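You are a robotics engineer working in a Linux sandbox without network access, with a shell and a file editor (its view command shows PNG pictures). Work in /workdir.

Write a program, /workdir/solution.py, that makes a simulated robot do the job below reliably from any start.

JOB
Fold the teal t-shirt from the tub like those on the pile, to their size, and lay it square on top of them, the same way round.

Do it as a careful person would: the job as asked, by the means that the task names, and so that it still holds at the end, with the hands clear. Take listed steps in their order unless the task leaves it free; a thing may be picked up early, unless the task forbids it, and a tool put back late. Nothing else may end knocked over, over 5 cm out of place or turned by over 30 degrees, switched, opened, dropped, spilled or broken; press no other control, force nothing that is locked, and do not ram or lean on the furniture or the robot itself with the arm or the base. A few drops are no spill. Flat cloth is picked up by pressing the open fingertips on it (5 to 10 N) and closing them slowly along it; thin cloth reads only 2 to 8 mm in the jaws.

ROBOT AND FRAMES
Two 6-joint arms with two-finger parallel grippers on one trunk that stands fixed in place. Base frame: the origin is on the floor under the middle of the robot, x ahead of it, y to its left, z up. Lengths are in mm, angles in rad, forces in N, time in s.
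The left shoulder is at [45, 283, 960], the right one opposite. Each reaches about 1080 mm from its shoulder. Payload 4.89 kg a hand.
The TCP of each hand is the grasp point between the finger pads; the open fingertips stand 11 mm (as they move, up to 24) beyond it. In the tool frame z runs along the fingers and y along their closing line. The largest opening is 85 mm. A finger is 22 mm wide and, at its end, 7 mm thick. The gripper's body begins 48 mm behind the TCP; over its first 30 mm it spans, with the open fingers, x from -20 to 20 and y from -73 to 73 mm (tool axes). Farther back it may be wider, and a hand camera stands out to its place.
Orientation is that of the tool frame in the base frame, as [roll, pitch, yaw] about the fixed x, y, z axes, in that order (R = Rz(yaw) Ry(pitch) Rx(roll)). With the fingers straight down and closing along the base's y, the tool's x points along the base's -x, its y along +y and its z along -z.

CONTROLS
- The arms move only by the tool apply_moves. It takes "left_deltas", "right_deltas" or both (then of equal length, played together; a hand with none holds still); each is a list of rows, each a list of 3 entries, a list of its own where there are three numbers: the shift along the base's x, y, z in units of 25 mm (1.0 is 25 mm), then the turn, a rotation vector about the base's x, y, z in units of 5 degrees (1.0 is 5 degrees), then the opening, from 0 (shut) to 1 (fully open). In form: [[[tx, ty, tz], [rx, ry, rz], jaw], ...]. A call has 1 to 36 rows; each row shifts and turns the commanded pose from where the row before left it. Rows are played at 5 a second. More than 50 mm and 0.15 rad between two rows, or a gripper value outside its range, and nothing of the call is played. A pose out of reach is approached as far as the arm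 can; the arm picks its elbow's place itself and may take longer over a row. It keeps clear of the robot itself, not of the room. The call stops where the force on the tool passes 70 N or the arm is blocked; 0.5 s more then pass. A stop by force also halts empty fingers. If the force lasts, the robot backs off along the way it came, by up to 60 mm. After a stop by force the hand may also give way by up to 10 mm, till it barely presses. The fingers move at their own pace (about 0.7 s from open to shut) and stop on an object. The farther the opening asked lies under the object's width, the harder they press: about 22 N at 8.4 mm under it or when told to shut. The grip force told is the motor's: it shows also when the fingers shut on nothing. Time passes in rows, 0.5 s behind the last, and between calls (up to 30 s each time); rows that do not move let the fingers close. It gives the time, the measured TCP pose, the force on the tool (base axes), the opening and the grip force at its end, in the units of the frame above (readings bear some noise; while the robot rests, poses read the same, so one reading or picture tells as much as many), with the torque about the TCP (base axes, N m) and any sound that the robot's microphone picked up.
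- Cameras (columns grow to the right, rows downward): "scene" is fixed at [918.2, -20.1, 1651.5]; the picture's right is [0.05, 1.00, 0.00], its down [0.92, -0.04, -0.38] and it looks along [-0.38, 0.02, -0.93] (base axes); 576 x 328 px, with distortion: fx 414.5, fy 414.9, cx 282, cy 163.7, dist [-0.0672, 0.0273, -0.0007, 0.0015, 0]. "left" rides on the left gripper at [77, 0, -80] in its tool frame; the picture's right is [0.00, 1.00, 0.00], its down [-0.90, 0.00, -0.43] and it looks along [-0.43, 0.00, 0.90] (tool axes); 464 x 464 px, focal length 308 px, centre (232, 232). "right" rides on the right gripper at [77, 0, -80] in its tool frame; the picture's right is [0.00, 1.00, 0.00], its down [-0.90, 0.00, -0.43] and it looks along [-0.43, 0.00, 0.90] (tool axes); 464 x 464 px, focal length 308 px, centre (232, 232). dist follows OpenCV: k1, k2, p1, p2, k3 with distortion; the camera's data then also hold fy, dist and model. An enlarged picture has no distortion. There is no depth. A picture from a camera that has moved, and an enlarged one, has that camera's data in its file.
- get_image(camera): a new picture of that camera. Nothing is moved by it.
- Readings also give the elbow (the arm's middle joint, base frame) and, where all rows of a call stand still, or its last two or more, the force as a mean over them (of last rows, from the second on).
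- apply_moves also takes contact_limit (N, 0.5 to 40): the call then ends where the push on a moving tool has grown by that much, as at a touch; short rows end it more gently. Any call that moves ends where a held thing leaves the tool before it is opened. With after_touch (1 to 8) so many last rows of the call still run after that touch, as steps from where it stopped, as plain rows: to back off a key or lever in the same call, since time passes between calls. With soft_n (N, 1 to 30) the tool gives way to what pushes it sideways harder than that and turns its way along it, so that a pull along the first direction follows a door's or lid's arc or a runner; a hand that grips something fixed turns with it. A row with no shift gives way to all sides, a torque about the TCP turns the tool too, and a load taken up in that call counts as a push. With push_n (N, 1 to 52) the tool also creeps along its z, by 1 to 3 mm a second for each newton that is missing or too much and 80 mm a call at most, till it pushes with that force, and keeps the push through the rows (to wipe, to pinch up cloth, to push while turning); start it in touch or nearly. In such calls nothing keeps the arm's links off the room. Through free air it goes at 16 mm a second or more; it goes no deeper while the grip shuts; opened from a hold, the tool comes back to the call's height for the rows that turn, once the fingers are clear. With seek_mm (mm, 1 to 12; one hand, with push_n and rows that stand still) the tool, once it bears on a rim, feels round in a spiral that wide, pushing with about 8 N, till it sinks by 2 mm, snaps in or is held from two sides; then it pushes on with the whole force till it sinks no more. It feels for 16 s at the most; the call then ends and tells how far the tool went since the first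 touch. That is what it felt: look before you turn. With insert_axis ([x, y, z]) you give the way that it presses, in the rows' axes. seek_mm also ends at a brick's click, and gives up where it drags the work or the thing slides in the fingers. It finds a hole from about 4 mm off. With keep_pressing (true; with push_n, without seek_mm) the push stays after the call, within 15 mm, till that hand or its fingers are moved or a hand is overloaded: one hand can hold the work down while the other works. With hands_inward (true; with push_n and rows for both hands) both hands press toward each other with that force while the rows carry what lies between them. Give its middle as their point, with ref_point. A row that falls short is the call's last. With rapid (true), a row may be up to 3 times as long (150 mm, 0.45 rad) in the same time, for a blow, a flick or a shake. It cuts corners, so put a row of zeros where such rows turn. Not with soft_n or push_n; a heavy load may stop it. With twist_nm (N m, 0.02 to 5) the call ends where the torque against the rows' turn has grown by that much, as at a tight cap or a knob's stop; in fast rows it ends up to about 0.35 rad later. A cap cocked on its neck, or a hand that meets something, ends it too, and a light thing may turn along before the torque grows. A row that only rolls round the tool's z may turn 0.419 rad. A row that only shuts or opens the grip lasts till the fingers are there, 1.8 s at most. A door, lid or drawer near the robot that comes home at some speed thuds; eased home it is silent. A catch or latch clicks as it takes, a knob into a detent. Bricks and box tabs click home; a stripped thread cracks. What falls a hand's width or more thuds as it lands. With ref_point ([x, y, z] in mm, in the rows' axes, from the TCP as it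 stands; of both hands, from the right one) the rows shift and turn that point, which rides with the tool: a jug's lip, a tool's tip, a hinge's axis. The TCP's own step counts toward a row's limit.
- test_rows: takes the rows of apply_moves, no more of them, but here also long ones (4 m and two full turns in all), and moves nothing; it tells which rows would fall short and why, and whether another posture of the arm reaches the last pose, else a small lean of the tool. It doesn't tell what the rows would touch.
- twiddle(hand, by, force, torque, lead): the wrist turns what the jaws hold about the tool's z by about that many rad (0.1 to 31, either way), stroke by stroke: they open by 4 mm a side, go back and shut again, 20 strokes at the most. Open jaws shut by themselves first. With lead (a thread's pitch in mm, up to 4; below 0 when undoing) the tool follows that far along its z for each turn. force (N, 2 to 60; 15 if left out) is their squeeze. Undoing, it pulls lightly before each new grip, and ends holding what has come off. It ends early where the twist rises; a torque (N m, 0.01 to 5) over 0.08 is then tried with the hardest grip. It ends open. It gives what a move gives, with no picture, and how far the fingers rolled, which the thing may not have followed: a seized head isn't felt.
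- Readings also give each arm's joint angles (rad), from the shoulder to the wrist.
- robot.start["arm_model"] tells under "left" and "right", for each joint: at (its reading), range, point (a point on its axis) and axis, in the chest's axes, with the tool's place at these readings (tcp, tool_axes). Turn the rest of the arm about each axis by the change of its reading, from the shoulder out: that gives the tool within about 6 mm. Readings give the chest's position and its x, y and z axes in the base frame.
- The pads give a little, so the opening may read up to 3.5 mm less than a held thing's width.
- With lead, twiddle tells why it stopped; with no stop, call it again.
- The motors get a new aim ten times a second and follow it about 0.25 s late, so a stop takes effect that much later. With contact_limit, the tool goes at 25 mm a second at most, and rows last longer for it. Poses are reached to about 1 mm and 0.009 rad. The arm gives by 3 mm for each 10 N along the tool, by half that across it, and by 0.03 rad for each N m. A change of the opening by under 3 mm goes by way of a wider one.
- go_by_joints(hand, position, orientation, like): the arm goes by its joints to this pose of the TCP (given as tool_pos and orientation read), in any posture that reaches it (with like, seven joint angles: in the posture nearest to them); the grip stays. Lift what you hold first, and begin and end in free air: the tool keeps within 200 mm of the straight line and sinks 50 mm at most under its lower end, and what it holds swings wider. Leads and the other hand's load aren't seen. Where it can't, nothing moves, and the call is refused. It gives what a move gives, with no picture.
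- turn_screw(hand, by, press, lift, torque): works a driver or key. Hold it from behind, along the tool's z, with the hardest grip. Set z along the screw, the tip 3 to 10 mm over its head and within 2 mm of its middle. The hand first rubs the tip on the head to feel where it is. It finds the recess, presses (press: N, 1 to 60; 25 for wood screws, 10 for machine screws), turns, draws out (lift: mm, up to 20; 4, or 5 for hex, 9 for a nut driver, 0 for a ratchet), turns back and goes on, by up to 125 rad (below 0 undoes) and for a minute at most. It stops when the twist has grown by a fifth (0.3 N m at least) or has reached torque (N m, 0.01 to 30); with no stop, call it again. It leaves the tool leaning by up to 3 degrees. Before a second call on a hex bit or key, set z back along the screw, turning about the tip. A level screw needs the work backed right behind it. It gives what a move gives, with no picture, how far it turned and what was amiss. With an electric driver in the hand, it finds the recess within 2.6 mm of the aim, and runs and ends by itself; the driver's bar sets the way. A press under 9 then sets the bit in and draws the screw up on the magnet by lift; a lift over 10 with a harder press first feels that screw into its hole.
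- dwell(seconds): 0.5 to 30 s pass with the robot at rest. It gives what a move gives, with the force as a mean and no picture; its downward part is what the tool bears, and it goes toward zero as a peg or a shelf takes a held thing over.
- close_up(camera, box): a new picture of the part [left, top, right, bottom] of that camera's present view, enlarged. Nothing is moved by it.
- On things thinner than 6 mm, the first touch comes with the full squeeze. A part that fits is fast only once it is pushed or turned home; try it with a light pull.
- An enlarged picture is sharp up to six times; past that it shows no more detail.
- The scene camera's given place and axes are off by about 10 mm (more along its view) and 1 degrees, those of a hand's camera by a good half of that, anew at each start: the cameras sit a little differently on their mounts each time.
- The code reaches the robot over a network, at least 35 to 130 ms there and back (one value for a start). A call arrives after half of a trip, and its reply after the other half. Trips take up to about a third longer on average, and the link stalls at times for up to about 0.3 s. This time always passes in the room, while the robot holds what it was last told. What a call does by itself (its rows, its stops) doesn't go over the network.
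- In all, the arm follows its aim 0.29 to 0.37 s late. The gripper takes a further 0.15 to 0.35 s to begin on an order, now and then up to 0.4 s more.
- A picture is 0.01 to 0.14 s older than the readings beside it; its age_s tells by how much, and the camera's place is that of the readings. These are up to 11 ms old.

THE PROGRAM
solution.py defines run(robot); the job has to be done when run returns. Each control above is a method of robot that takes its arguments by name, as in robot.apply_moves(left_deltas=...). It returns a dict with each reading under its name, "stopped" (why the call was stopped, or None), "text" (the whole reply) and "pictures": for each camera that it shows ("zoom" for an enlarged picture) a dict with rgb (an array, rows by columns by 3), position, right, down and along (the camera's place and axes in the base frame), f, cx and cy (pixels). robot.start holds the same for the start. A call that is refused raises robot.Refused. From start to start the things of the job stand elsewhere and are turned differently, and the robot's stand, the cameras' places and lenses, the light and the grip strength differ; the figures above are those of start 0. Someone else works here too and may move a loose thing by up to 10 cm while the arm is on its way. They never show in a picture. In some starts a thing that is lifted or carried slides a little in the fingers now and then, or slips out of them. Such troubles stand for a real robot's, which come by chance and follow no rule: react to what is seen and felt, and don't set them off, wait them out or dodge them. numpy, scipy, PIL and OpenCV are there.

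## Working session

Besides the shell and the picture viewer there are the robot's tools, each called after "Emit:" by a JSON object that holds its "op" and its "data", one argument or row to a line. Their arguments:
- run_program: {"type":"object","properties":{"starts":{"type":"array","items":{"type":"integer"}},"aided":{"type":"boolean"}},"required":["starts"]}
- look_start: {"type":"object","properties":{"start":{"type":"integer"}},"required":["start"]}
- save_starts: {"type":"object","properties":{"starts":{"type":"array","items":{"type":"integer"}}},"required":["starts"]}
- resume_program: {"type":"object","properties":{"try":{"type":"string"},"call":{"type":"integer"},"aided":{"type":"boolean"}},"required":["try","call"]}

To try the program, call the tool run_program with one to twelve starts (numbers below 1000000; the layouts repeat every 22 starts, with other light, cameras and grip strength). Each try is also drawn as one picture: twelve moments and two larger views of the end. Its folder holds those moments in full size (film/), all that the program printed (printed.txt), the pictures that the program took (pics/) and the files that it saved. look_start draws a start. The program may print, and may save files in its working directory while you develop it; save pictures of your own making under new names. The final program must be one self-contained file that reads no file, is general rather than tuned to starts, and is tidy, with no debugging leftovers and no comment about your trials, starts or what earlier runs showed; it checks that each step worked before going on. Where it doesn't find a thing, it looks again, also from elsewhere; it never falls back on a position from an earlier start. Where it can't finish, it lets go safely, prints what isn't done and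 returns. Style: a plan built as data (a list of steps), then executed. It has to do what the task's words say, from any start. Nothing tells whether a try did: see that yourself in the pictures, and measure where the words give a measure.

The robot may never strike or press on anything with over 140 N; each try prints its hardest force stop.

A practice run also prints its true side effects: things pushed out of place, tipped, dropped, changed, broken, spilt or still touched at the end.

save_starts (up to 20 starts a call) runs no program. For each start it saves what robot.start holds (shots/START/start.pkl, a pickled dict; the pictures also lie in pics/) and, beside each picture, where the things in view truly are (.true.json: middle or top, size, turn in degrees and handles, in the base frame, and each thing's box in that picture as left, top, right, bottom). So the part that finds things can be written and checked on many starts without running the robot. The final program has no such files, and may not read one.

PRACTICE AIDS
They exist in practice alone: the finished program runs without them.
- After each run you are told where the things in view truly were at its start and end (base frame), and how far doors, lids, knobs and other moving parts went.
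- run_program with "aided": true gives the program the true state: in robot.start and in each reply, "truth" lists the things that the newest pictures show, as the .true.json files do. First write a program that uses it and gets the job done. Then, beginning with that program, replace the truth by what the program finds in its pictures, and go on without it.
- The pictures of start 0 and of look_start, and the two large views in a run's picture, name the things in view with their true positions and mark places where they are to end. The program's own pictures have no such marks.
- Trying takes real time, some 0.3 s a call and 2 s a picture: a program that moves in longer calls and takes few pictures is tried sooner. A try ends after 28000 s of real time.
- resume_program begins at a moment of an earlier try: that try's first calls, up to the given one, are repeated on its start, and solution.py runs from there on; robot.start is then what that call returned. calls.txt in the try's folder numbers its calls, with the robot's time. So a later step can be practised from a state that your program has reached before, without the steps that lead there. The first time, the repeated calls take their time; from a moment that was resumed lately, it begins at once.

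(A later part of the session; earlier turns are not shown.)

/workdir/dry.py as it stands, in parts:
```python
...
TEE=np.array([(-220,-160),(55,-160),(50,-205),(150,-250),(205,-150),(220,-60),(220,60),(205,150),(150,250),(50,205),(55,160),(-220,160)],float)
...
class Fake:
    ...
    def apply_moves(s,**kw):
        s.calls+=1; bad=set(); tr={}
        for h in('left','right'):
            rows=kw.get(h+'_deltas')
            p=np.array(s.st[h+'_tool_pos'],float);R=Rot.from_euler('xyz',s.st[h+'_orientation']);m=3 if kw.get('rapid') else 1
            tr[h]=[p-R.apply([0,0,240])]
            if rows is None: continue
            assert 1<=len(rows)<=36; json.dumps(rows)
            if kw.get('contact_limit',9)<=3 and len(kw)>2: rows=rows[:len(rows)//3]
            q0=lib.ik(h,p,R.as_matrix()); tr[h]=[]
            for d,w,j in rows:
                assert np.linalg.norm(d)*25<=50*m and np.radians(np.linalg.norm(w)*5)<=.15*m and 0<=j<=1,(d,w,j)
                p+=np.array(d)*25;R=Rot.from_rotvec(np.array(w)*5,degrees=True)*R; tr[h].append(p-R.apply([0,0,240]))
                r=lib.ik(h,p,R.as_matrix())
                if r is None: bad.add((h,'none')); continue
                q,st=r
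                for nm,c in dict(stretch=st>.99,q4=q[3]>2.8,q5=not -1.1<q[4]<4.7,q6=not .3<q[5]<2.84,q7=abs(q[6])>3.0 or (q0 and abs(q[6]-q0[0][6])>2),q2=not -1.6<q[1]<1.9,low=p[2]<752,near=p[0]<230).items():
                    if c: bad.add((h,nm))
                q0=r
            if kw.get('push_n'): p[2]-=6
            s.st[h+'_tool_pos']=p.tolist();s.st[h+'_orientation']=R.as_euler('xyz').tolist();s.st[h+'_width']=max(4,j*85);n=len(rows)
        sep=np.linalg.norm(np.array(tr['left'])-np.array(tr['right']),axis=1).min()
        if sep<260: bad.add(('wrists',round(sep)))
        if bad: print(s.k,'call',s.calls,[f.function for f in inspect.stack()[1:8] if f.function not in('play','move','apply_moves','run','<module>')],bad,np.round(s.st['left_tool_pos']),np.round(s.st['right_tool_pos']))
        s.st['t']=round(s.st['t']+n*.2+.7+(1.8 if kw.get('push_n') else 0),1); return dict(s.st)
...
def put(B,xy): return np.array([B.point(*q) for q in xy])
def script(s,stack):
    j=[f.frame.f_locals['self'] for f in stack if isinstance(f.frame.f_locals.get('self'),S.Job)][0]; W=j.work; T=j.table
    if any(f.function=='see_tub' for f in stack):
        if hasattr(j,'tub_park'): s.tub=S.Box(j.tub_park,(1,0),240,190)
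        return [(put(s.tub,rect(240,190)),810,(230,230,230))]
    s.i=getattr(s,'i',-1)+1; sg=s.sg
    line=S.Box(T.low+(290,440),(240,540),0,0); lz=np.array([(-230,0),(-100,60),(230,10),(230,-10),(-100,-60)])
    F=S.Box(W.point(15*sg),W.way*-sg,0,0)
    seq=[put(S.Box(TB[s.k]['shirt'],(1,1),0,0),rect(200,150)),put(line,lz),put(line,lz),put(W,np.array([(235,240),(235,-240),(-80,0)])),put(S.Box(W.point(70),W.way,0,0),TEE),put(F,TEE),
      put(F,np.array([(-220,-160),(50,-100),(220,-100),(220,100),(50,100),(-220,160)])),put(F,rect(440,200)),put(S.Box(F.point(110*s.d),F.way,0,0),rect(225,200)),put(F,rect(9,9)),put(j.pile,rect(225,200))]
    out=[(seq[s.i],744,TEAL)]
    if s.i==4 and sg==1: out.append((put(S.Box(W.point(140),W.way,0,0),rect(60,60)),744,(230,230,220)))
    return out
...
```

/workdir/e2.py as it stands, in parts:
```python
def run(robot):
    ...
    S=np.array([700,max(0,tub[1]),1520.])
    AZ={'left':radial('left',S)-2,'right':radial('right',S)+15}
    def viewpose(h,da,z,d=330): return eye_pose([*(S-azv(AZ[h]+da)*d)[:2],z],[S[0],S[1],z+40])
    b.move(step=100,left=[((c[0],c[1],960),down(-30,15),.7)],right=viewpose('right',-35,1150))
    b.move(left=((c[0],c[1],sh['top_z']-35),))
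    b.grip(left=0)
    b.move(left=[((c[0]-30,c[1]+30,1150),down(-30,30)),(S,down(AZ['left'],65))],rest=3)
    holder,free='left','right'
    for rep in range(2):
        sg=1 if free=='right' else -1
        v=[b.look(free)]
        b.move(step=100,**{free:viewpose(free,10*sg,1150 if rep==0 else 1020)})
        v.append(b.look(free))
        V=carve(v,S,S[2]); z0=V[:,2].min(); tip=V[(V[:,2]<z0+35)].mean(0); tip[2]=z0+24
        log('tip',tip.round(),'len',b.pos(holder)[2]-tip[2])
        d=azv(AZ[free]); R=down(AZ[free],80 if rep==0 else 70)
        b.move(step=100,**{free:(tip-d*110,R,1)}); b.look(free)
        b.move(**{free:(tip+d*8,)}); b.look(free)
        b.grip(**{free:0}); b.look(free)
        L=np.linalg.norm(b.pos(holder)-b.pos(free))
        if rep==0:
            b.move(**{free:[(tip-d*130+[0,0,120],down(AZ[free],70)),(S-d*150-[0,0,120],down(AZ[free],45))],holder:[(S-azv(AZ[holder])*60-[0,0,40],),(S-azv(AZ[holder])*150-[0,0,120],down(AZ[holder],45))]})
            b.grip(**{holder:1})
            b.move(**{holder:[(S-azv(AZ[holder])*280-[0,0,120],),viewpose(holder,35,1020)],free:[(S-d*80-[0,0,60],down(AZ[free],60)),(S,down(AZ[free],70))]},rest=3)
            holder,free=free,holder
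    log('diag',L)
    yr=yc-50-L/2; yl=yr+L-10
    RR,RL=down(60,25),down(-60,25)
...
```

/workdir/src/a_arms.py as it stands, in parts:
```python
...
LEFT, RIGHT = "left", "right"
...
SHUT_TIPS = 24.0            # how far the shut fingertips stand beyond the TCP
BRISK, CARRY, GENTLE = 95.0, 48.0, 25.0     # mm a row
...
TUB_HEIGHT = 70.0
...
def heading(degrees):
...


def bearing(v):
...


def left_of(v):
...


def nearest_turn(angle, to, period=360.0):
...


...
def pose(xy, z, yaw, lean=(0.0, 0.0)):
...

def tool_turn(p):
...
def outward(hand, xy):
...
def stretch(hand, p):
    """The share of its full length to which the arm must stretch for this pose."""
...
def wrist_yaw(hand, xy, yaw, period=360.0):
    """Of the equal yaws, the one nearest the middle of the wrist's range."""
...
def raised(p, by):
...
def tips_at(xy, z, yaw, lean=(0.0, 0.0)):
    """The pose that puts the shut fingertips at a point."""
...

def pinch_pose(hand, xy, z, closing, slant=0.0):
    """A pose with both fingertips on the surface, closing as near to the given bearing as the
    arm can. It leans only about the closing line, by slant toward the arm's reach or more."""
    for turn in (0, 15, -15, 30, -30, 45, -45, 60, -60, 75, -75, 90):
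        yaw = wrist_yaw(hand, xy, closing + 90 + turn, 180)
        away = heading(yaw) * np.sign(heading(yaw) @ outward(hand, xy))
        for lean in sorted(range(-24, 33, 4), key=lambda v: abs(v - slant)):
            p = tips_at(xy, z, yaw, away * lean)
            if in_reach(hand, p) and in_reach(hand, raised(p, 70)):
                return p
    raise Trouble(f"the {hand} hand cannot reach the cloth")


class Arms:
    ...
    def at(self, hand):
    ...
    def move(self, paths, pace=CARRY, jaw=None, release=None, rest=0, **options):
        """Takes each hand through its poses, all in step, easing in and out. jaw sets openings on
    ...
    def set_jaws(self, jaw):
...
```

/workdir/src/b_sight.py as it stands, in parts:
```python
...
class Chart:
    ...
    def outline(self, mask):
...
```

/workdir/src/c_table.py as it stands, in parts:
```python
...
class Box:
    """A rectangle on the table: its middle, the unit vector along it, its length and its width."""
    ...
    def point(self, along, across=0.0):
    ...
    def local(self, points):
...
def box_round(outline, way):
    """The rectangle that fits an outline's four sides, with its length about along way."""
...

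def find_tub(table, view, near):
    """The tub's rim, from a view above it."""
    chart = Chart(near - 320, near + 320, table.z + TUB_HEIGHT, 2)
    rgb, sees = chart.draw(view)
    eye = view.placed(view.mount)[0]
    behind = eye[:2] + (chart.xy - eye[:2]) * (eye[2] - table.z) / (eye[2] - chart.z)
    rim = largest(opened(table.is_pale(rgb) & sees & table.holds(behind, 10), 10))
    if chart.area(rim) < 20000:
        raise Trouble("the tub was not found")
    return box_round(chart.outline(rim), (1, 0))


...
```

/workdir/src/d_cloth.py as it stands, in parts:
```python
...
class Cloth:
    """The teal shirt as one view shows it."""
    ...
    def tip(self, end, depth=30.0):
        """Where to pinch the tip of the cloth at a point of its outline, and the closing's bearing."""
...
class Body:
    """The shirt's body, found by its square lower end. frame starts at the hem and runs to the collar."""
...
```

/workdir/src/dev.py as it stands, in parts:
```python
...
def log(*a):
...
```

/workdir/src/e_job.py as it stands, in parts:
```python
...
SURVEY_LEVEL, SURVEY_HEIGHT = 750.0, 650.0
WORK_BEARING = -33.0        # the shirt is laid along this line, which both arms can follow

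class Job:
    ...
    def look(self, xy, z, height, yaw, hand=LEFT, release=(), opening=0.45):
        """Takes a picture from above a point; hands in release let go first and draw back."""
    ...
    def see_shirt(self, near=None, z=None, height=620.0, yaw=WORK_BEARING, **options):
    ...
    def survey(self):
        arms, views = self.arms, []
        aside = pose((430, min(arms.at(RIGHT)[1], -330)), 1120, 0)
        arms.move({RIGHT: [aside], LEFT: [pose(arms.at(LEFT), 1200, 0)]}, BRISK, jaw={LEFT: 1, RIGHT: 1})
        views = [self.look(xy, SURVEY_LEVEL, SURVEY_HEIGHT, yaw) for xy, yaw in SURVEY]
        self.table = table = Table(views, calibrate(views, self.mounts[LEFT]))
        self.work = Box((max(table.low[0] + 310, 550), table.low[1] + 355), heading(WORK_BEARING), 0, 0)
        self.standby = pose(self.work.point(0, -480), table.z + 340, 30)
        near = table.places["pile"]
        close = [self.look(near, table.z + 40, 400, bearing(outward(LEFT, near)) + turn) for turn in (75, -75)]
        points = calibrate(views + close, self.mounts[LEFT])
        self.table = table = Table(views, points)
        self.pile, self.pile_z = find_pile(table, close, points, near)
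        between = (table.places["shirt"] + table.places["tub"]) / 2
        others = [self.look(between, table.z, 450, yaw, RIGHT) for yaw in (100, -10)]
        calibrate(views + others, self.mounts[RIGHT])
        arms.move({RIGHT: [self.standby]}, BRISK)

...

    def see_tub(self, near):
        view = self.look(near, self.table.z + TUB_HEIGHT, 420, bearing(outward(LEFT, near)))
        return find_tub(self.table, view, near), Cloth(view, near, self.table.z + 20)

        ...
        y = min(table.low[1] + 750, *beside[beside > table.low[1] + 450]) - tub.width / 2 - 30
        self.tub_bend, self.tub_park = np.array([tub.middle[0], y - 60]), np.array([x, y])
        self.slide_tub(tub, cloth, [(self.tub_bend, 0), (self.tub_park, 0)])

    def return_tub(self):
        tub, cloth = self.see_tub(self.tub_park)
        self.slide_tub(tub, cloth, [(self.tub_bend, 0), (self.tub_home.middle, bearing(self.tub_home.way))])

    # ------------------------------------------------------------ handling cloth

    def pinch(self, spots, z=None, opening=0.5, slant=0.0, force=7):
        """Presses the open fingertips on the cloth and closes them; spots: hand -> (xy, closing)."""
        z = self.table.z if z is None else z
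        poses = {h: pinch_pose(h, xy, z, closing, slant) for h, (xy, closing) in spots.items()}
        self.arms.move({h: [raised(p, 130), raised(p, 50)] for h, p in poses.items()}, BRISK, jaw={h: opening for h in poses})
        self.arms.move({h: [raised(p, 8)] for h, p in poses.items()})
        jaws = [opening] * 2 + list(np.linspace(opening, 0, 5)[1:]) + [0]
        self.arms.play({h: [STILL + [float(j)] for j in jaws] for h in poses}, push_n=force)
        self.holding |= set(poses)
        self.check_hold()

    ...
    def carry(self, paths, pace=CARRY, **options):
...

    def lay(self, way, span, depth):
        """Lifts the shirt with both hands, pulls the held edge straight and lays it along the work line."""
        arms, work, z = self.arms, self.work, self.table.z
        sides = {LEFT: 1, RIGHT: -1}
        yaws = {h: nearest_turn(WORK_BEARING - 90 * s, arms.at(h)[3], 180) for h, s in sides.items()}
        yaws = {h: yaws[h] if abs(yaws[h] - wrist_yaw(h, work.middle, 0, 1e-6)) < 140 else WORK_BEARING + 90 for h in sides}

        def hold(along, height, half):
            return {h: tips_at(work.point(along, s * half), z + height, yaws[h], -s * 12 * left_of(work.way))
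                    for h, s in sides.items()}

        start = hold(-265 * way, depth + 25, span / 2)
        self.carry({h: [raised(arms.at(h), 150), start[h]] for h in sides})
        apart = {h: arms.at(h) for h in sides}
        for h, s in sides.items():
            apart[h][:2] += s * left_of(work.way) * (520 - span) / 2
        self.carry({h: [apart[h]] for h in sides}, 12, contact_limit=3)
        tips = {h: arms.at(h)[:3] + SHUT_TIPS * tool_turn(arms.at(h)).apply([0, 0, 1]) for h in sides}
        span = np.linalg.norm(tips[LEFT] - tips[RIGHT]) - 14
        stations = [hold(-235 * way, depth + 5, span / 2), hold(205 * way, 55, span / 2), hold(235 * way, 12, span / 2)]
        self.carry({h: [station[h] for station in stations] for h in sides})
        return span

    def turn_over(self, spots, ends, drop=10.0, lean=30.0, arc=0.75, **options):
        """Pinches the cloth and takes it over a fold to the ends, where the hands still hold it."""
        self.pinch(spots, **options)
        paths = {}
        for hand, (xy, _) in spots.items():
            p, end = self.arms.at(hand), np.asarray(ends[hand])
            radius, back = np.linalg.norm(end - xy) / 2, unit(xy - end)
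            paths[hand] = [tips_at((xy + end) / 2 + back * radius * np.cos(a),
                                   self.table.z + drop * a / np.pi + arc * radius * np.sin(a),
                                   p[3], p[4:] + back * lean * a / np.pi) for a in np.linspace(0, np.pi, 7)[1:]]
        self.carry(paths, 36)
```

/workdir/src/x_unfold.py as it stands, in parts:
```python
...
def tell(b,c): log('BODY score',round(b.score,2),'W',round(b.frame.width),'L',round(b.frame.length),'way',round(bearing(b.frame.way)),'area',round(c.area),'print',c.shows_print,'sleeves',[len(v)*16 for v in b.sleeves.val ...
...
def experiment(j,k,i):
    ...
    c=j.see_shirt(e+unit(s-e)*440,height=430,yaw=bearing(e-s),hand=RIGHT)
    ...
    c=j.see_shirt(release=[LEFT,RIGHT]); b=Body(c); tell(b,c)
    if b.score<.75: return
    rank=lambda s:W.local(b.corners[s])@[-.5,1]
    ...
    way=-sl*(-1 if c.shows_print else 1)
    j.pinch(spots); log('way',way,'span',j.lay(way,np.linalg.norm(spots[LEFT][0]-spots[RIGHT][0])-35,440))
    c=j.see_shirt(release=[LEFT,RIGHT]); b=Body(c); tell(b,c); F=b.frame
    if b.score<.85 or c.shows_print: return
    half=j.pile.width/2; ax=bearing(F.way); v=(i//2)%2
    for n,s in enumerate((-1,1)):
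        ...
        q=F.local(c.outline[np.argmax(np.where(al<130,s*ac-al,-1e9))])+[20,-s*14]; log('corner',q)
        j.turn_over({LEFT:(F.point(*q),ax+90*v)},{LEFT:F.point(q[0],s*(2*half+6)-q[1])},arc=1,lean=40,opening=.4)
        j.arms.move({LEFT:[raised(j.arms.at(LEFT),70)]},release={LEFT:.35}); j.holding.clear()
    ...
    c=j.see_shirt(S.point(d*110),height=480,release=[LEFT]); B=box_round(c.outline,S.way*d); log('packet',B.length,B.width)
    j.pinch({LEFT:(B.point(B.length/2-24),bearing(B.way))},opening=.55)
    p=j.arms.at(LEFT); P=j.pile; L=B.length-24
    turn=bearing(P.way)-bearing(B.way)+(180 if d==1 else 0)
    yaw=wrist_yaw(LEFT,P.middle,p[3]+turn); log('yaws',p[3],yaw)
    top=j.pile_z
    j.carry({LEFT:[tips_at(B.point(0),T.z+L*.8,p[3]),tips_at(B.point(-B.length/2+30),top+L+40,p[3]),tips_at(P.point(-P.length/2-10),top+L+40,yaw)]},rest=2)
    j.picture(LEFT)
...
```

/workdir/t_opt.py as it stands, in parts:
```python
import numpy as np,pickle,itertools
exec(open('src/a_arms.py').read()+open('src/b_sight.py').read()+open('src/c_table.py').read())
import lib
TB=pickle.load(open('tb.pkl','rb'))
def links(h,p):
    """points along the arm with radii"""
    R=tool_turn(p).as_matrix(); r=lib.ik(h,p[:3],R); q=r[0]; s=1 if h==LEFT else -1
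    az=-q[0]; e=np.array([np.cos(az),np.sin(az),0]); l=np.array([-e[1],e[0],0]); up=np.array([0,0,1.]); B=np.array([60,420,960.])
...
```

View /workdir/pics/m.png

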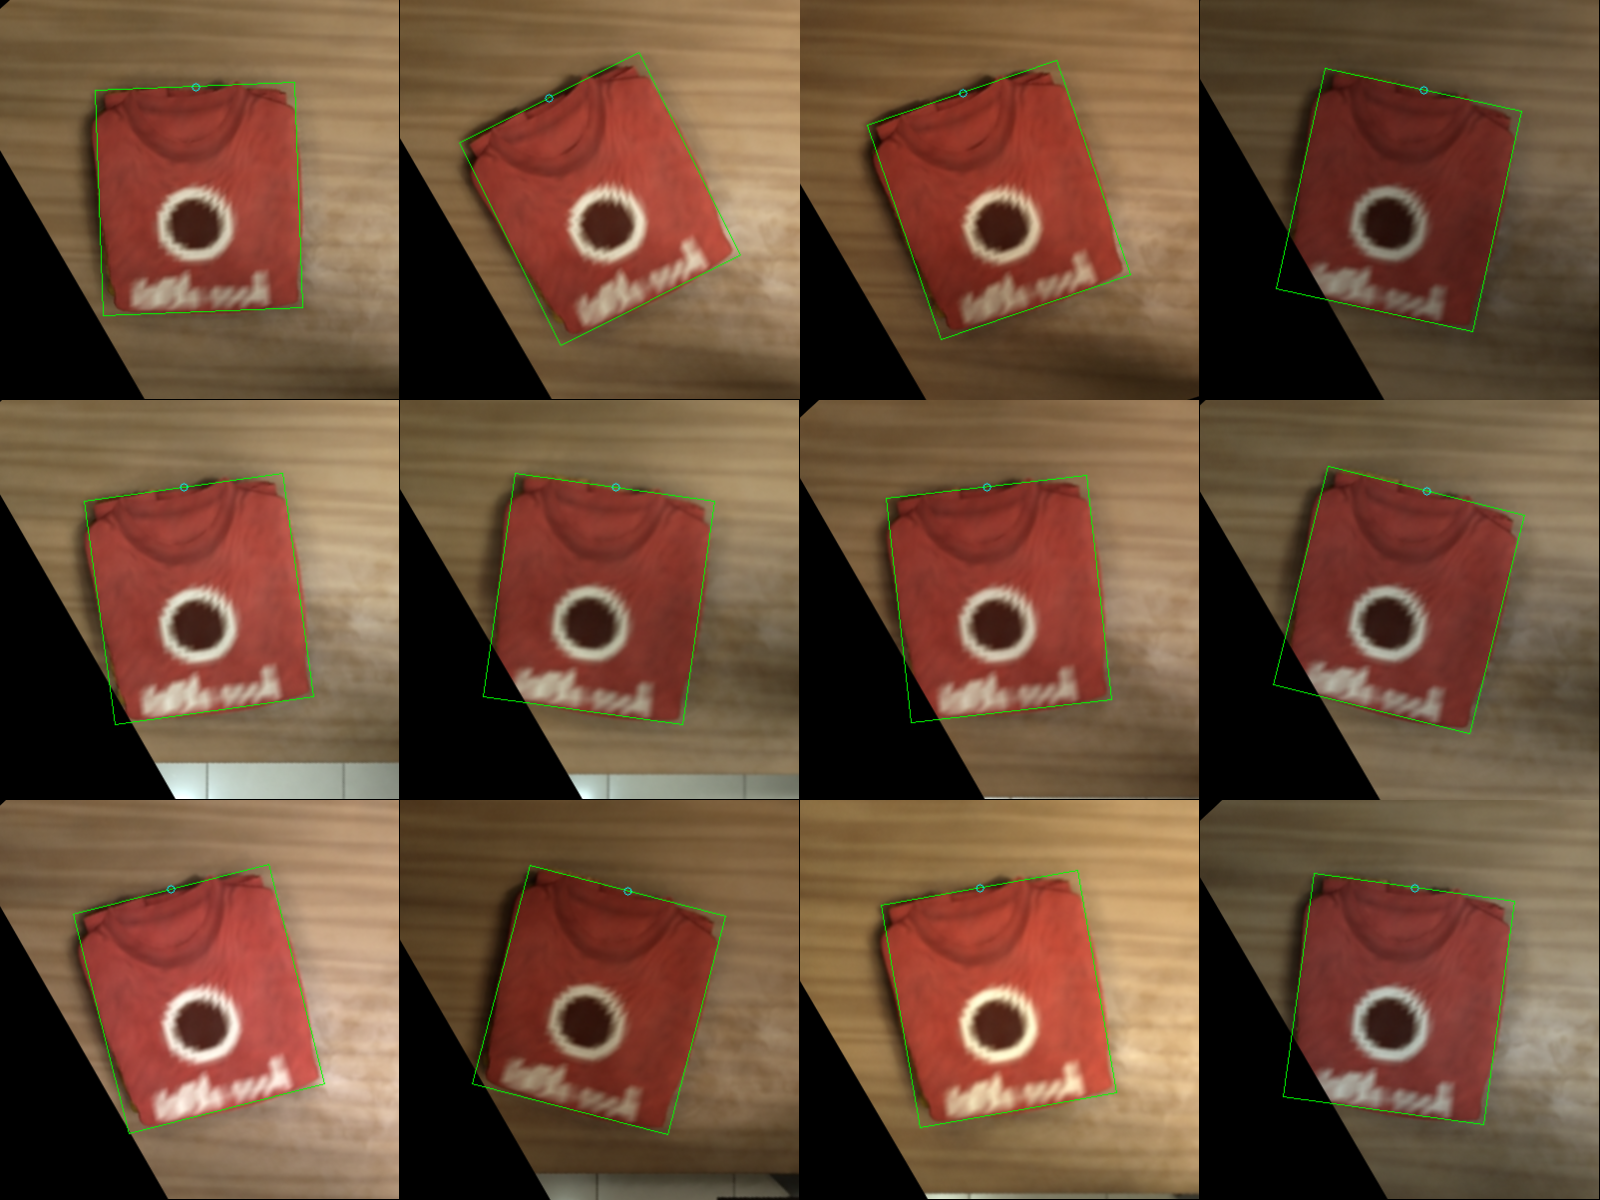

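View /workdir/runs/009_start1/film.png

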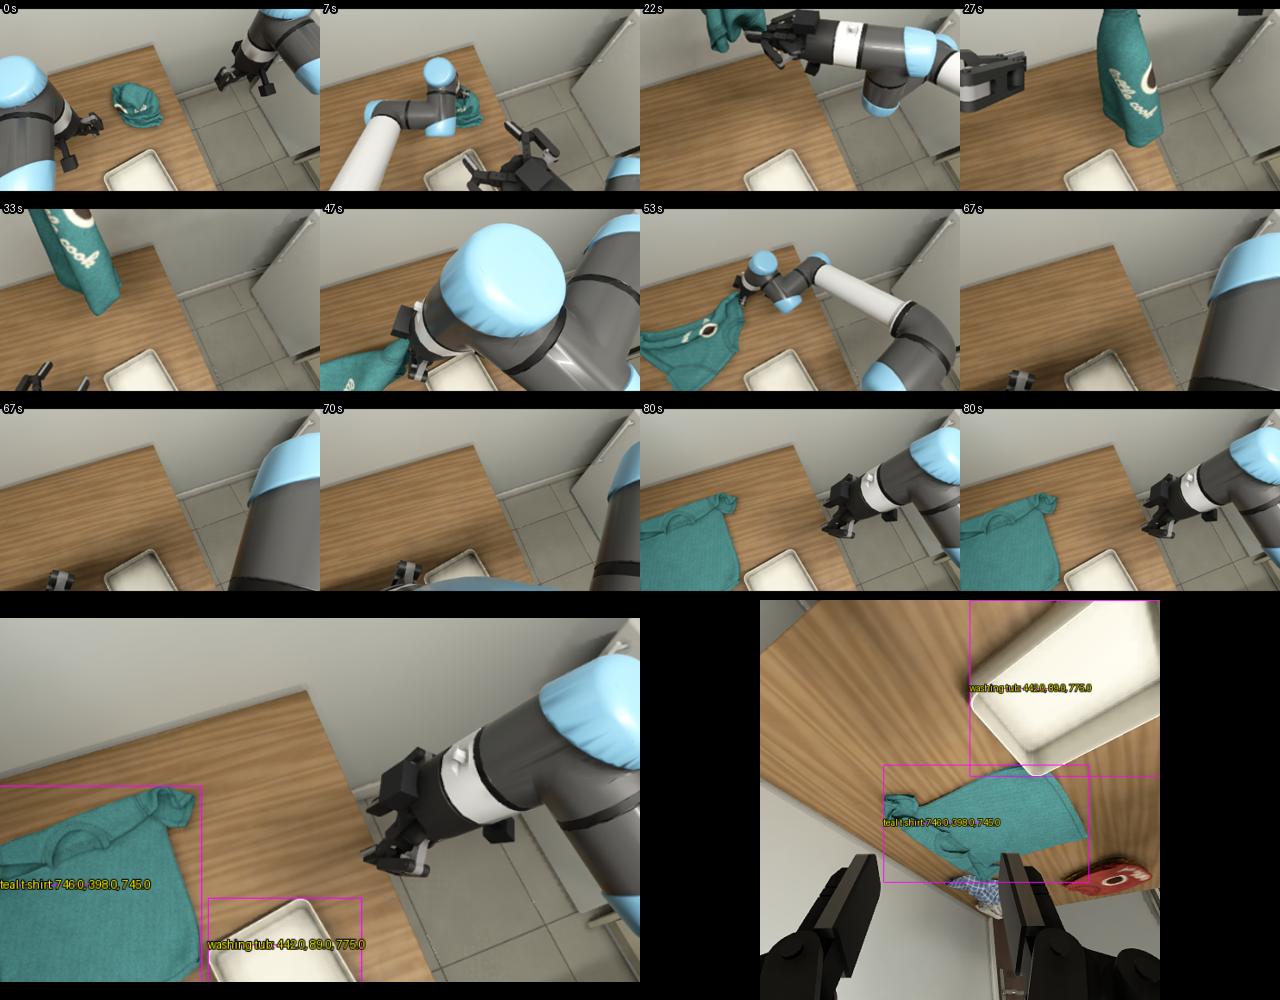

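```bash
cd /workdir; cat shots/0/pics/000_scene.true.json; cat runs/009_start1/printed.txt | head -30
```

```text
{"time_s": 0.0, "things": [{"name": "teal t-shirt", "centre": [806.0, 35.0, 777.0], "corners": [[716.0, 11.0, 747.0], [766.0, -80.0, 758.0], [909.0, 88.0, 746.0], [857.0, 141.0, 755.0]], "top_z": 869.0, "own_corners": [[820.0, -47.0, 742.0], [780.0, 31.0, 741.0], [896.0, 85.0, 741.0], [750.0, -40.0, 742.0]], "lies_open": 0.16, "neck": [847.0, 134.0, 742.0], "box": [244, 239, 353, 331]}, {"name": "washing tub", "centre": [479.0, 142.0, 775.0], "size": [240.0, 190.0, 70.0], "yaw": 24.0, "tilt": 0, "foot_top_z": [740.0, 810.0], "box": [278, 76, 395, 196]}]}
```

```bash
cd /workdir; python3 - <<'E'
import re
s=open('src/c_table.py').read()
s=s.replace('def find_tub(table, view, near):','def find_tub(table, view, near, way):').replace('return box_round(chart.outline(rim), (1, 0))','return box_round(chart.outline(rim), way)')
open('src/c_table.py','w').write(s)
s=open('src/e_job.py').read()
s=s.replace("WORK_BEARING = -33.0        # the shirt is laid along this line, which both arms can follow","WORK_BEARING = -5.0         # the shirt is laid along this line, which both arms can follow")
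s=s.replace("(max(table.low[0] + 310, 550), table.low[1] + 355)","(max(table.low[0] + 260, 535), table.low[1] + 285)")
s=s.replace("self.standby = pose(self.work.point(0, -480), table.z + 340, 30)","self.standby = pose((430, table.low[1] - 260), table.z + 360, 30)")
a=s.index("    def see_tub"); b=s.index("    # ------------------------------------------------------------ handling cloth")
s=s[:a]+'''    def see_tub(self, near, turn):
        view = self.look(near, self.table.z + TUB_HEIGHT, 420, bearing(outward(LEFT, near)))
        tub = find_tub(self.table, view, near, heading(turn))
        if tub.width > tub.length:
            tub = Box(tub.middle, heading(nearest_turn(bearing(tub.way) + 90, turn, 180)), tub.width, tub.length)
        return tub, Cloth(view, near, self.table.z + 20)

    def slide_tub(self, tub, cloth, routes):
        """Takes the tub by a long wall and slides it along the handiest route of middles and bearings."""
        z, options = self.table.z + TUB_HEIGHT - 20, []
        for route in routes:
            boxes = [tub] + [Box(middle, heading(turn), 0, 0) for middle, turn in route]
            turns = [bearing(b.way) for b in boxes]
            yaw = wrist_yaw(LEFT, route[0][0], (turns[0] + turns[-1]) / 2, 180) - (turns[0] + turns[-1]) / 2
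            for along in (0, -45, 45):
                for across in (tub.width / 2 - 3, 3 - tub.width / 2):
                    path = [pose(b.point(along, across), z, yaw + turn) for b, turn in zip(boxes, turns)]
                    spare = min(min(0.97 - stretch(LEFT, p), stretch(LEFT, p) - 0.24, 0.02) for p in path)
                    crowded = cloth.found and np.linalg.norm(cloth.points - path[0][:2], axis=1).min() < 55
                    cost = crowded - spare + abs(along) * 1e-4 + abs(turns[-1] - turns[0]) * 1e-5 + path[-1][0] * 1e-5
                    options.append((cost, path, turns[-1]))
        _, path, turn = min(options, key=lambda o: o[0])
        self.arms.move({LEFT: [raised(path[0], 120), raised(path[0], 55)]}, BRISK, jaw={LEFT: 0.55})
        self.arms.move({LEFT: path[:1]}, GENTLE, contact_limit=8)
        self.arms.set_jaws({LEFT: 0})
        self.arms.move({LEFT: path[1:]}, 40)
        self.arms.move({LEFT: [raised(self.arms.at(LEFT), 100)]}, release={LEFT: 0.4})
        return turn

    def park_tub(self):
        table = self.table
        self.tub_home, cloth = self.see_tub(table.places["tub"], 0)
        tub = self.tub_home
        x = min(table.high[0] - tub.width / 2 - 25, 910 + tub.width / 2)
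        beside = table.chart.xy[table.taken & (table.chart.xy[..., 0] > x - tub.width / 2 - 20)][:, 1]
        y = min(table.low[1] + 750, *beside[beside > table.low[1] + 450]) - tub.length / 2 - 30
        self.tub_bend, self.tub_park = np.array([tub.middle[0] + 80, y - 50]), np.array([x, y])
        routes = [[(self.tub_bend, turn / 2), (self.tub_park - (60, 0), turn), (self.tub_park, turn)] for turn in (-90, 90)]
        self.tub_turn = self.slide_tub(tub, cloth, routes)

    def return_tub(self):
        tub, cloth = self.see_tub(self.tub_park, self.tub_turn)
        self.slide_tub(tub, cloth, [[(self.tub_park - (60, 0), self.tub_turn), (self.tub_bend, self.tub_turn / 2),
                                     (self.tub_home.middle, bearing(self.tub_home.way))]])

'''+s[b:]
a=s.index("    def lay"); b=s.index("    def turn_over")
s=s[:a]+'''    def lay(self, way, span, depth):
        """Lifts the shirt with both hands, pulls the held edge straight and lays it along the work line."""
        arms, work, z = self.arms, self.work, self.table.z
        sides = {LEFT: 1, RIGHT: -1}
        yaws = {h: wrist_yaw(h, work.middle, nearest_turn(WORK_BEARING + 90, arms.at(h)[3], 180)) for h in sides}

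        def hold(along, height, half):
            return {h: tips_at(work.point(along, s * half + max(0, half - 215)), z + height, yaws[h],
                               -s * 28 * left_of(work.way)) for h, s in sides.items()}

        first, last = -255 * way, (depth - 205) * way
        start = hold(first, depth + 25, span / 2)
        self.carry({h: [raised(arms.at(h), 150), start[h]] for h in sides})
        apart = {h: arms.at(h) for h in sides}
        for h, s in sides.items():
            apart[h][:2] += s * left_of(work.way) * (520 - span) / 2
        self.carry({h: [apart[h]] for h in sides}, 12, contact_limit=3)
        tips = {h: arms.at(h)[:3] + SHUT_TIPS * tool_turn(arms.at(h)).apply([0, 0, 1]) for h in sides}
        span = np.linalg.norm(tips[LEFT] - tips[RIGHT]) - 14
        stations = [hold(first + 25 * way, depth + 5, span / 2), hold(last - 30 * way, 55, span / 2), hold(last, 14, span / 2)]
        self.carry({h: [station[h] for station in stations] for h in sides})
        return span

'''+s[b:]
open('src/e_job.py','w').write(s)

s=open('dry.py').read()
s=s.replace("TB=pickle.load","import t_opt\nTB=pickle.load")
s=s.replace("s.calls+=1; bad=set(); tr={}","s.calls+=1; bad=set(); tr={}; LK={}; clr=99; wall=99")
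s=s.replace("            if rows is None: continue","            LK[h]=[t_opt.links2(h,p,R.as_matrix())]\n            if rows is None: continue")
s=s.replace("tr[h]=[]\n","tr[h]=[]; LK[h]=[]\n")
s=s.replace("                if r is None: bad","                LK[h].append(t_opt.links2(h,p,R.as_matrix())); wall=min(wall,TB[s.k]['high'][0]-(LK[h][-1][0][:,0]+LK[h][-1][1]).max())\n                clr=min(clr,(p+R.apply([77,0,-85]))[2]-28-740,(p+R.apply([[a,b,-48] for a in(-20,20) for b in(-73,73)]))[:,2].min()-740)\n                if r is None: bad")
s=s.replace("        if sep<260: bad.add(('wrists',round(sep)))","""        g=min(t_opt.gap2(LK['left'][min(i,len(LK['left'])-1)],LK['right'][min(i,len(LK['right'])-1)]) for i in range(n))
        if g<35: bad.add(('gap',round(g)))
        if clr<15: bad.add(('table',round(clr)))
        if wall<50: bad.add(('wall',round(wall)))""")
s=s.replace("if hasattr(j,'tub_park'): s.tub=S.Box(j.tub_park,(1,0),240,190)","if hasattr(j,'tub_park'): s.tub=S.Box(j.tub_park,(0,1),240,190)")
s=s.replace("put(W,np.array([(235,240),(235,-240),(-80,0)])),put(S.Box(W.point(70),W.way,0,0),TEE)","put(W,np.array([(175,260),(175,-220),(-140,20)])),put(S.Box(W.point(70,20),W.way,0,0),TEE)")
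open('dry.py','w').write(s)
s=open('t_opt.py').read()
s=s.replace("""    R=tool_turn(p).as_matrix(); r=lib.ik""","""    return links2(h,p,tool_turn(p).as_matrix())
def gap2(A,B): return (np.linalg.norm(A[0][:,None]-B[0],axis=2)-A[1][:,None]-B[1]).min()
def links2(h,p,R):
    r=lib.ik""")
open('t_opt.py','w').write(s)
E
./mk.sh a_arms.py b_sight.py c_table.py d_cloth.py e_job.py dev.py x_unfold.py; time python3 dry.py 0 7 8 19 3; grep -A12 Traceback log.txt | head -40
```

```text
0 1 t 239.3 pics 22
0 call 70 ['carry', 'turn_over', 'experiment'] {('table', -11)} [321. 244. 766.] [ 430. -355. 1101.]
0 call 71 ['experiment'] {('table', -11)} [321. 244. 836.] [ 430. -355. 1101.]
0 -1 t 240.9 pics 22
7 call 64 ['carry', 'turn_over', 'experiment'] {('table', 14)} [828. 471. 766.] [ 430. -105. 1098.]
7 call 65 ['experiment'] {('table', 14)} [828. 471. 836.] [ 430. -105. 1098.]
7 1 t 235.6 pics 22
7 call 46 ['carry', 'lay', 'experiment'] {('right', 'stretch')} [ 866.  554. 1224.] [ 842.  282. 1224.]
7 call 47 ['carry', 'lay', 'experiment'] {('right', 'stretch')} [ 870.  596. 1224.] [ 838.  240. 1224.]
7 call 64 ['carry', 'turn_over', 'experiment'] {('table', 14)} [386. 416. 766.] [ 430. -105. 1098.]
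7 call 65 ['experiment'] {('table', 14)} [386. 416. 836.] [ 430. -105. 1098.]
7 call 69 ['carry', 'turn_over', 'experiment'] {('table', 14)} [396. 508. 766.] [ 430. -105. 1098.]
7 call 70 ['experiment'] {('table', 14)} [396. 508. 836.] [ 430. -105. 1098.]
7 -1 t 241.2 pics 22
8 call 39 ['carry', 'lay', 'experiment'] {('gap', 10)} [ 297.  638. 1207.] [ 265.  277. 1207.]
8 call 40 ['carry', 'lay', 'experiment'] {('gap', 14)} [ 299.  665. 1207.] [ 263.  250. 1207.]
8 call 46 ['carry', 'lay', 'experiment'] {('gap', -4)} [ 293.  597. 1227.] [ 269.  317. 1227.]
8 call 47 ['carry', 'lay', 'experiment'] {('gap', -5)} [ 297.  638. 1227.] [ 265.  277. 1227.]
8 call 48 ['carry', 'lay', 'experiment'] {('gap', 24)} [784. 588. 776.] [754. 241. 776.]
8 1 t 236.4 pics 22
8 call 39 ['carry', 'lay', 'experiment'] {('gap', 10)} [ 297.  638. 1207.] [ 265.  277. 1207.]
8 call 40 ['carry', 'lay', 'experiment'] {('gap', 14)} [ 299.  665. 1207.] [ 263.  250. 1207.]
8 call 80 ['carry', 'experiment'] {('left', 'q7')} [ 313. 1149. 1040.] [ 430. -110. 1102.]
8 call 81 ['carry', 'experiment'] {('left', 'q7')} [ 327. 1147. 1010.] [ 430. -110. 1102.]
8 call 82 ['carry', 'experiment'] {('left', 'q7')} [ 523. 1119.  810.] [ 430. -110. 1102.]
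8 -1 t 251.9 pics 22
19 call 71 ['carry', 'turn_over', 'experiment'] {('table', 8)} [745. -82. 768.] [ 430. -555. 1102.]
19 call 72 ['experiment'] {('table', 8)} [745. -82. 838.] [ 430. -555. 1102.]
19 call 82 ['carry', 'experiment'] {('left', 'q7')} [ 262.  715. 1041.] [ 430. -555. 1102.]
19 call 83 ['carry', 'experiment'] {('left', 'q7')} [467. 661. 810.] [ 430. -555. 1102.]
19 1 t 240.6 pics 22
19 -1 t 241.0 pics 22
3 1 t 234.1 pics 22
3 -1 t 237.6 pics 22
real	0m20.832s
user	0m24.791s
sys	0m1.379s
```

```bash
cd /workdir; python3 - <<'E'
s=open('src/a_arms.py').read()
s=s.replace("def pinch_pose(hand, xy, z, closing, slant=0.0):","def pinch_pose(hand, xy, z, closing, slant=0.0, period=180):").replace("yaw = wrist_yaw(hand, xy, closing + 90 + turn, 180)","yaw = wrist_yaw(hand, xy, closing + 90 + turn, period)")
open('src/a_arms.py','w').write(s)
s=open('src/e_job.py').read()
s=s.replace("slant=0.0, force=7):","force=7, **options):").replace("pinch_pose(h, xy, z, closing, slant)","pinch_pose(h, xy, z, closing, **options)")
s=s.replace("(max(table.low[0] + 260, 535), table.low[1] + 285)","(max(table.low[0] + 250, 520, 520 + 0.2 * table.low[1]), table.low[1] + 285)")
s=s.replace("-s * 28 * left_of(work.way))","-s * (25 + height / 30) * left_of(work.way))")
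s=s.replace("first, last = -255 * way, (depth - 205) * way","first, last = -240 * way, (depth - 210) * way").replace("hold(first + 25 * way, depth + 5","hold(first + 20 * way, depth + 5")
s=s.replace("drop=10.0, lean=30.0","drop=10.0, lean=26.0")
open('src/e_job.py','w').write(s)
s=open('src/x_unfold.py').read()
s=s.replace("arc=1,lean=40,","arc=1,")
s=s.replace("""    j.pinch({LEFT:(B.point(B.length/2-24),bearing(B.way))},opening=.55)
    p=j.arms.at(LEFT); P=j.pile; L=B.length-24
    turn=bearing(P.way)-bearing(B.way)+(180 if d==1 else 0)
""","""    P=j.pile; L=B.length-24
    turn=bearing(P.way)-bearing(B.way)+(180 if d==1 else 0)
    j.pinch({LEFT:(B.point(B.length/2-24),bearing(P.way)-turn)},opening=.55,period=360)
    p=j.arms.at(LEFT)
""")
s=s.replace("spots[RIGHT][0])-35,440))","spots[RIGHT][0])-35,435))")
open('src/x_unfold.py','w').write(s)
E
./mk.sh a_arms.py b_sight.py c_table.py d_cloth.py e_job.py dev.py x_unfold.py; time python3 dry.py 0 1 3 5 7 8 9 12 13 19 20 21; grep -A12 Traceback log.txt | head -40
```

```text
0 1 t 236.7 pics 22
0 call 70 ['carry', 'turn_over', 'experiment'] {('table', 3)} [306. 246. 768.] [ 430. -355. 1101.]
0 call 71 ['experiment'] {('table', 3)} [306. 246. 838.] [ 430. -355. 1101.]
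0 -1 t 239.5 pics 22
1 1 t 238.1 pics 22
1 -1 t 240.0 pics 22
3 1 t 232.3 pics 22
3 -1 t 236.0 pics 22
5 1 t 226.2 pics 22
5 -1 t 228.4 pics 22
7 1 t 234.4 pics 22
7 -1 t 240.3 pics 22
8 call 46 ['carry', 'lay', 'experiment'] {('gap', 28)} [ 324.  600. 1219.] [ 298.  312. 1219.]
8 call 47 ['carry', 'lay', 'experiment'] {('gap', 31)} [ 327.  641. 1219.] [ 295.  271. 1219.]
8 1 t 235.0 pics 22
8 -1 t 239.0 pics 22
9 1 t 227.2 pics 22
9 -1 t 230.0 pics 22
12 call 46 ['carry', 'lay', 'experiment'] {('gap', 29)} [ 324.  602. 1218.] [ 298.  309. 1218.]
12 call 47 ['carry', 'lay', 'experiment'] {('gap', 32)} [ 327.  642. 1218.] [ 295.  270. 1218.]
12 1 t 227.2 pics 22
12 -1 t 229.4 pics 22
13 1 t 236.7 pics 22
13 -1 t 240.6 pics 22
19 1 t 237.6 pics 22
19 -1 t 239.0 pics 22
20 1 t 232.1 pics 22
20 -1 t 235.8 pics 22
21 1 t 231.3 pics 22
21 -1 t 233.3 pics 22
real	0m49.124s
user	0m59.450s
sys	0m2.221s
```

```bash
cd /workdir; python3 - <<'E'
s=open('src/x_unfold.py').read()
a=s.index("    if b.score<.75: return"); b=s.index("    half=j.pile.width/2")
s=s[:a]+'''    for rep in range(2):
        if b.score<.65: return
        rank=lambda s:W.local(b.corners[s])@[-.5,1]
        sl=max((-1,1),key=rank); F=b.frame; spots={}
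        for h,s in((LEFT,sl),(RIGHT,-sl)):
            spots[h]=c.tip(b.corners[s]) if i%2 else (b.corners[s]+F.way*17-s*left_of(F.way)*17,bearing(F.way))
        way=-sl*(-1 if c.shows_print else 1)
        j.pinch(spots); log('way',way,'span',j.lay(way,np.linalg.norm(spots[LEFT][0]-spots[RIGHT][0])-35,435))
        c=j.see_shirt(release=[LEFT,RIGHT]); b=Body(c); tell(b,c); F=b.frame
        if b.score>.85 and not c.shows_print: break
    else: return
'''+s[b:]
open('src/x_unfold.py','w').write(s)
E
./mk.sh a_arms.py b_sight.py c_table.py d_cloth.py e_job.py dev.py x_unfold.py; python3 dry.py 1; grep -A12 Traceback log.txt | head -40
```

```text
1 1 t 238.1 pics 22
1 -1 t 240.0 pics 22
```

Emit:
{"op": "run_program", "data": {
  "starts": [0,1,3,5,7,8,9,12,13,19,20,21],
  "aided": true
}}

```text
start 0: the program ran to its end; ended at 133 s after 57 calls; force stops 0; side effects: ts tub was pushed out of place; picture: runs/011_start0/film.png
truly, at the start (base frame, mm): teal t-shirt middle [806.0, 35.0, 777.0], its own corners (two of the hem, then the upper outer ends) [[820.0, -47.0, 742.0], [780.0, 31.0, 741.0], [896.0, 85.0, 741.0], [750.0, -40.0, 742.0]], the middle of its top edge [847.0, 134.0, 742.0], 16% lying open; washing tub middle [479.0, 142.0, 775.0], turned 24.0 degrees
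truly, at the end (base frame, mm): teal t-shirt middle [628.0, 161.0, 746.0], its own corners (two of the hem, then the upper outer ends) [[465.0, 365.0, 742.0], [714.0, 412.0, 744.0], [571.0, 119.0, 759.0], [462.0, 25.0, 741.0]], the middle of its top edge [720.0, -46.0, 742.0], 70% lying open

start 1: the program ran to its end; ended at 275 s after 106 calls; force stops 0; side effects: none; picture: runs/011_start1/film.png
truly, at the start (base frame, mm): teal t-shirt middle [772.0, 19.0, 777.0], its own corners (two of the hem, then the upper outer ends) [[745.0, -59.0, 742.0], [747.0, 28.0, 741.0], [875.0, 20.0, 741.0], [687.0, -21.0, 742.0]], the middle of its top edge [855.0, 87.0, 742.0], 16% lying open; washing tub middle [442.0, 89.0, 775.0], turned 10.0 degrees
truly, at the end (base frame, mm): washing tub middle [444.0, 76.0, 775.0], turned 11.0 degrees

start 3: the program ran to its end; ended at 267 s after 112 calls; force stops 0; side effects: none; picture: runs/011_start3/film.png
truly, at the start (base frame, mm): teal t-shirt middle [660.0, -15.0, 777.0], its own corners (two of the hem, then the upper outer ends) [[635.0, -94.0, 741.0], [635.0, -6.0, 741.0], [763.0, -12.0, 741.0], [575.0, -56.0, 742.0]], the middle of its top edge [741.0, 54.0, 742.0], 16% lying open; washing tub middle [415.0, 16.0, 775.0], turned 7.0 degrees
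truly, at the end (base frame, mm): teal t-shirt middle [409.0, 669.0, 776.0], its own corners (two of the hem, then the upper outer ends) [[477.0, 803.0, 812.0], [467.0, 792.0, 783.0], [409.0, 540.0, 753.0], [298.0, 626.0, 756.0]], the middle of its top edge [339.0, 498.0, 742.0], 35% lying open; washing tub middle [429.0, -5.0, 775.0], turned 8.0 degrees

start 5: the program ran to its end; ended at 253 s after 105 calls; force stops 0; side effects: none; picture: runs/011_start5/film.png
truly, at the start (base frame, mm): teal t-shirt middle [775.0, 190.0, 777.0], its own corners (two of the hem, then the upper outer ends) [[735.0, 118.0, 742.0], [753.0, 204.0, 741.0], [877.0, 173.0, 741.0], [684.0, 167.0, 742.0]], the middle of its top edge [869.0, 242.0, 742.0], 16% lying open; washing tub middle [487.0, 320.0, 775.0], turned 17.0 degrees
truly, at the end (base frame, mm): teal t-shirt middle [451.0, 868.0, 780.0], its own corners (two of the hem, then the upper outer ends) [[540.0, 1002.0, 809.0], [553.0, 961.0, 783.0], [342.0, 763.0, 761.0], [490.0, 804.0, 760.0]], the middle of its top edge [282.0, 788.0, 742.0], 30% lying open; washing tub middle [491.0, 310.0, 775.0], turned 17.0 degrees

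start 7: the program ran to its end; ended at 136 s after 60 calls; force stops 0; side effects: ts tub was pushed out of place; picture: runs/011_start7/film.png
truly, at the start (base frame, mm): teal t-shirt middle [866.0, 281.0, 777.0], its own corners (two of the hem, then the upper outer ends) [[836.0, 204.0, 742.0], [842.0, 291.0, 741.0], [969.0, 276.0, 741.0], [779.0, 246.0, 742.0]], the middle of its top edge [952.0, 344.0, 742.0], 16% lying open; washing tub middle [527.0, 326.0, 775.0], turned -27.0 degrees
truly, at the end (base frame, mm): teal t-shirt middle [634.0, 405.0, 746.0], its own corners (two of the hem, then the upper outer ends) [[798.0, 220.0, 750.0], [596.0, 194.0, 742.0], [414.0, 481.0, 741.0], [853.0, 526.0, 746.0]], the middle of its top edge [578.0, 607.0, 742.0], 75% lying open

start 8: the program ran to its end; ended at 103 s after 45 calls; force stops 0; side effects: ts tub was pushed out of place; ts shirt is still touched; picture: runs/011_start8/film.png
truly, at the start (base frame, mm): teal t-shirt middle [702.0, 300.0, 777.0], its own corners (two of the hem, then the upper outer ends) [[685.0, 219.0, 742.0], [677.0, 307.0, 741.0], [805.0, 313.0, 741.0], [622.0, 252.0, 742.0]], the middle of its top edge [777.0, 376.0, 743.0], 16% lying open; washing tub middle [412.0, 339.0, 775.0], turned -22.0 degrees
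truly, at the end (base frame, mm): teal t-shirt middle [556.0, 619.0, 756.0], its own corners (two of the hem, then the upper outer ends) [[468.0, 569.0, 754.0], [549.0, 384.0, 742.0], [384.0, 464.0, 741.0], [647.0, 840.0, 800.0]], the middle of its top edge [524.0, 645.0, 771.0], 44% lying open; washing tub middle [916.0, 747.0, 775.0], turned -90.0 degrees; blue straining cloth middle [891.0, 1032.0, 755.0], its own corners [[860.0, 1108.0, 741.0], [960.0, 1075.0, 744.0], [966.0, 903.0, 741.0], [800.0, 1058.0, 741.0]], 30% lying open; folded red t-shirt middle [434.0, 1131.0, 771.0], turned -97.0 degrees; folded yellow t-shirt middle [443.0, 1128.0, 750.0], turned -99.0 degrees

start 9: the program ran to its end; ended at 298 s after 119 calls; force stops 0; side effects: none; picture: runs/011_start9/film.png
truly, at the start (base frame, mm): teal t-shirt middle [869.0, 190.0, 777.0], its own corners (two of the hem, then the upper outer ends) [[890.0, 110.0, 741.0], [843.0, 184.0, 741.0], [954.0, 248.0, 741.0], [819.0, 110.0, 742.0]], the middle of its top edge [901.0, 292.0, 742.0], 16% lying open; washing tub middle [590.0, 314.0, 775.0], turned 17.0 degrees
truly, at the end (base frame, mm): washing tub middle [591.0, 306.0, 775.0], turned 18.0 degrees

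start 12: the program ran to its end; ended at 269 s after 105 calls; force stops 0; side effects: none; picture: runs/011_start12/film.png
truly, at the start (base frame, mm): teal t-shirt middle [703.0, 311.0, 777.0], its own corners (two of the hem, then the upper outer ends) [[693.0, 228.0, 741.0], [677.0, 314.0, 741.0], [803.0, 333.0, 741.0], [628.0, 254.0, 742.0]], the middle of its top edge [770.0, 394.0, 742.0], 16% lying open; washing tub middle [486.0, 401.0, 775.0], turned 0.0 degrees
truly, at the end (base frame, mm): washing tub middle [487.0, 417.0, 775.0], turned 0.0 degrees

start 13: the program ran to its end; ended at 310 s after 119 calls; force stops 0; side effects: none; picture: runs/011_start13/film.png
truly, at the start (base frame, mm): teal t-shirt middle [796.0, 66.0, 777.0], its own corners (two of the hem, then the upper outer ends) [[783.0, -16.0, 741.0], [770.0, 71.0, 741.0], [897.0, 84.0, 741.0], [719.0, 13.0, 742.0]], the middle of its top edge [866.0, 146.0, 742.0], 16% lying open; washing tub middle [574.0, 138.0, 775.0], turned 30.0 degrees
truly, at the end (base frame, mm): teal t-shirt middle [563.0, 824.0, 804.0], its own corners (two of the hem, then the upper outer ends) [[570.0, 880.0, 828.0], [625.0, 875.0, 788.0], [565.0, 821.0, 793.0], [553.0, 867.0, 813.0]], the middle of its top edge [640.0, 842.0, 819.0], 21% lying open; washing tub middle [577.0, 132.0, 775.0], turned 30.0 degrees

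start 19: the program ran to its end; ended at 291 s after 112 calls; force stops 0; side effects: none; picture: runs/011_start19/film.png
truly, at the start (base frame, mm): teal t-shirt middle [737.0, -187.0, 777.0], its own corners (two of the hem, then the upper outer ends) [[734.0, -270.0, 741.0], [711.0, -185.0, 741.0], [835.0, -156.0, 741.0], [667.0, -250.0, 742.0]], the middle of its top edge [796.0, -98.0, 742.0], 16% lying open; washing tub middle [375.0, -73.0, 775.0], turned -36.0 degrees
truly, at the end (base frame, mm): washing tub middle [388.0, -60.0, 775.0], turned -36.0 degrees

start 20: the program ran to its end; ended at 246 s after 106 calls; force stops 0; side effects: none; picture: runs/011_start20/film.png
truly, at the start (base frame, mm): teal t-shirt middle [784.0, -93.0, 777.0], its own corners (two of the hem, then the upper outer ends) [[779.0, -176.0, 741.0], [757.0, -90.0, 741.0], [882.0, -64.0, 741.0], [712.0, -154.0, 742.0]], the middle of its top edge [845.0, -5.0, 742.0], 16% lying open; washing tub middle [423.0, 6.0, 775.0], turned -19.0 degrees
truly, at the end (base frame, mm): teal t-shirt middle [406.0, 727.0, 806.0], its own corners (two of the hem, then the upper outer ends) [[419.0, 685.0, 783.0], [483.0, 714.0, 786.0], [334.0, 707.0, 839.0], [392.0, 796.0, 785.0]], the middle of its top edge [501.0, 757.0, 798.0], 23% lying open; washing tub middle [422.0, 19.0, 775.0], turned -20.0 degrees

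start 21: the program ran to its end; ended at 129 s after 54 calls; force stops 0; side effects: ts tub was pushed out of place; ts shirt is still touched; picture: runs/011_start21/film.png
truly, at the start (base frame, mm): teal t-shirt middle [832.0, 106.0, 777.0], its own corners (two of the hem, then the upper outer ends) [[850.0, 25.0, 742.0], [806.0, 100.0, 741.0], [919.0, 160.0, 741.0], [780.0, 27.0, 742.0]], the middle of its top edge [867.0, 206.0, 742.0], 16% lying open; washing tub middle [575.0, 216.0, 775.0], turned -10.0 degrees
truly, at the end (base frame, mm): teal t-shirt middle [332.0, 23.0, 921.0], its own corners (two of the hem, then the upper outer ends) [[339.0, 54.0, 1183.0], [386.0, 9.0, 926.0], [320.0, 6.0, 687.0], [296.0, 94.0, 851.0]], the middle of its top edge [276.0, -8.0, 746.0], 12% lying open
```

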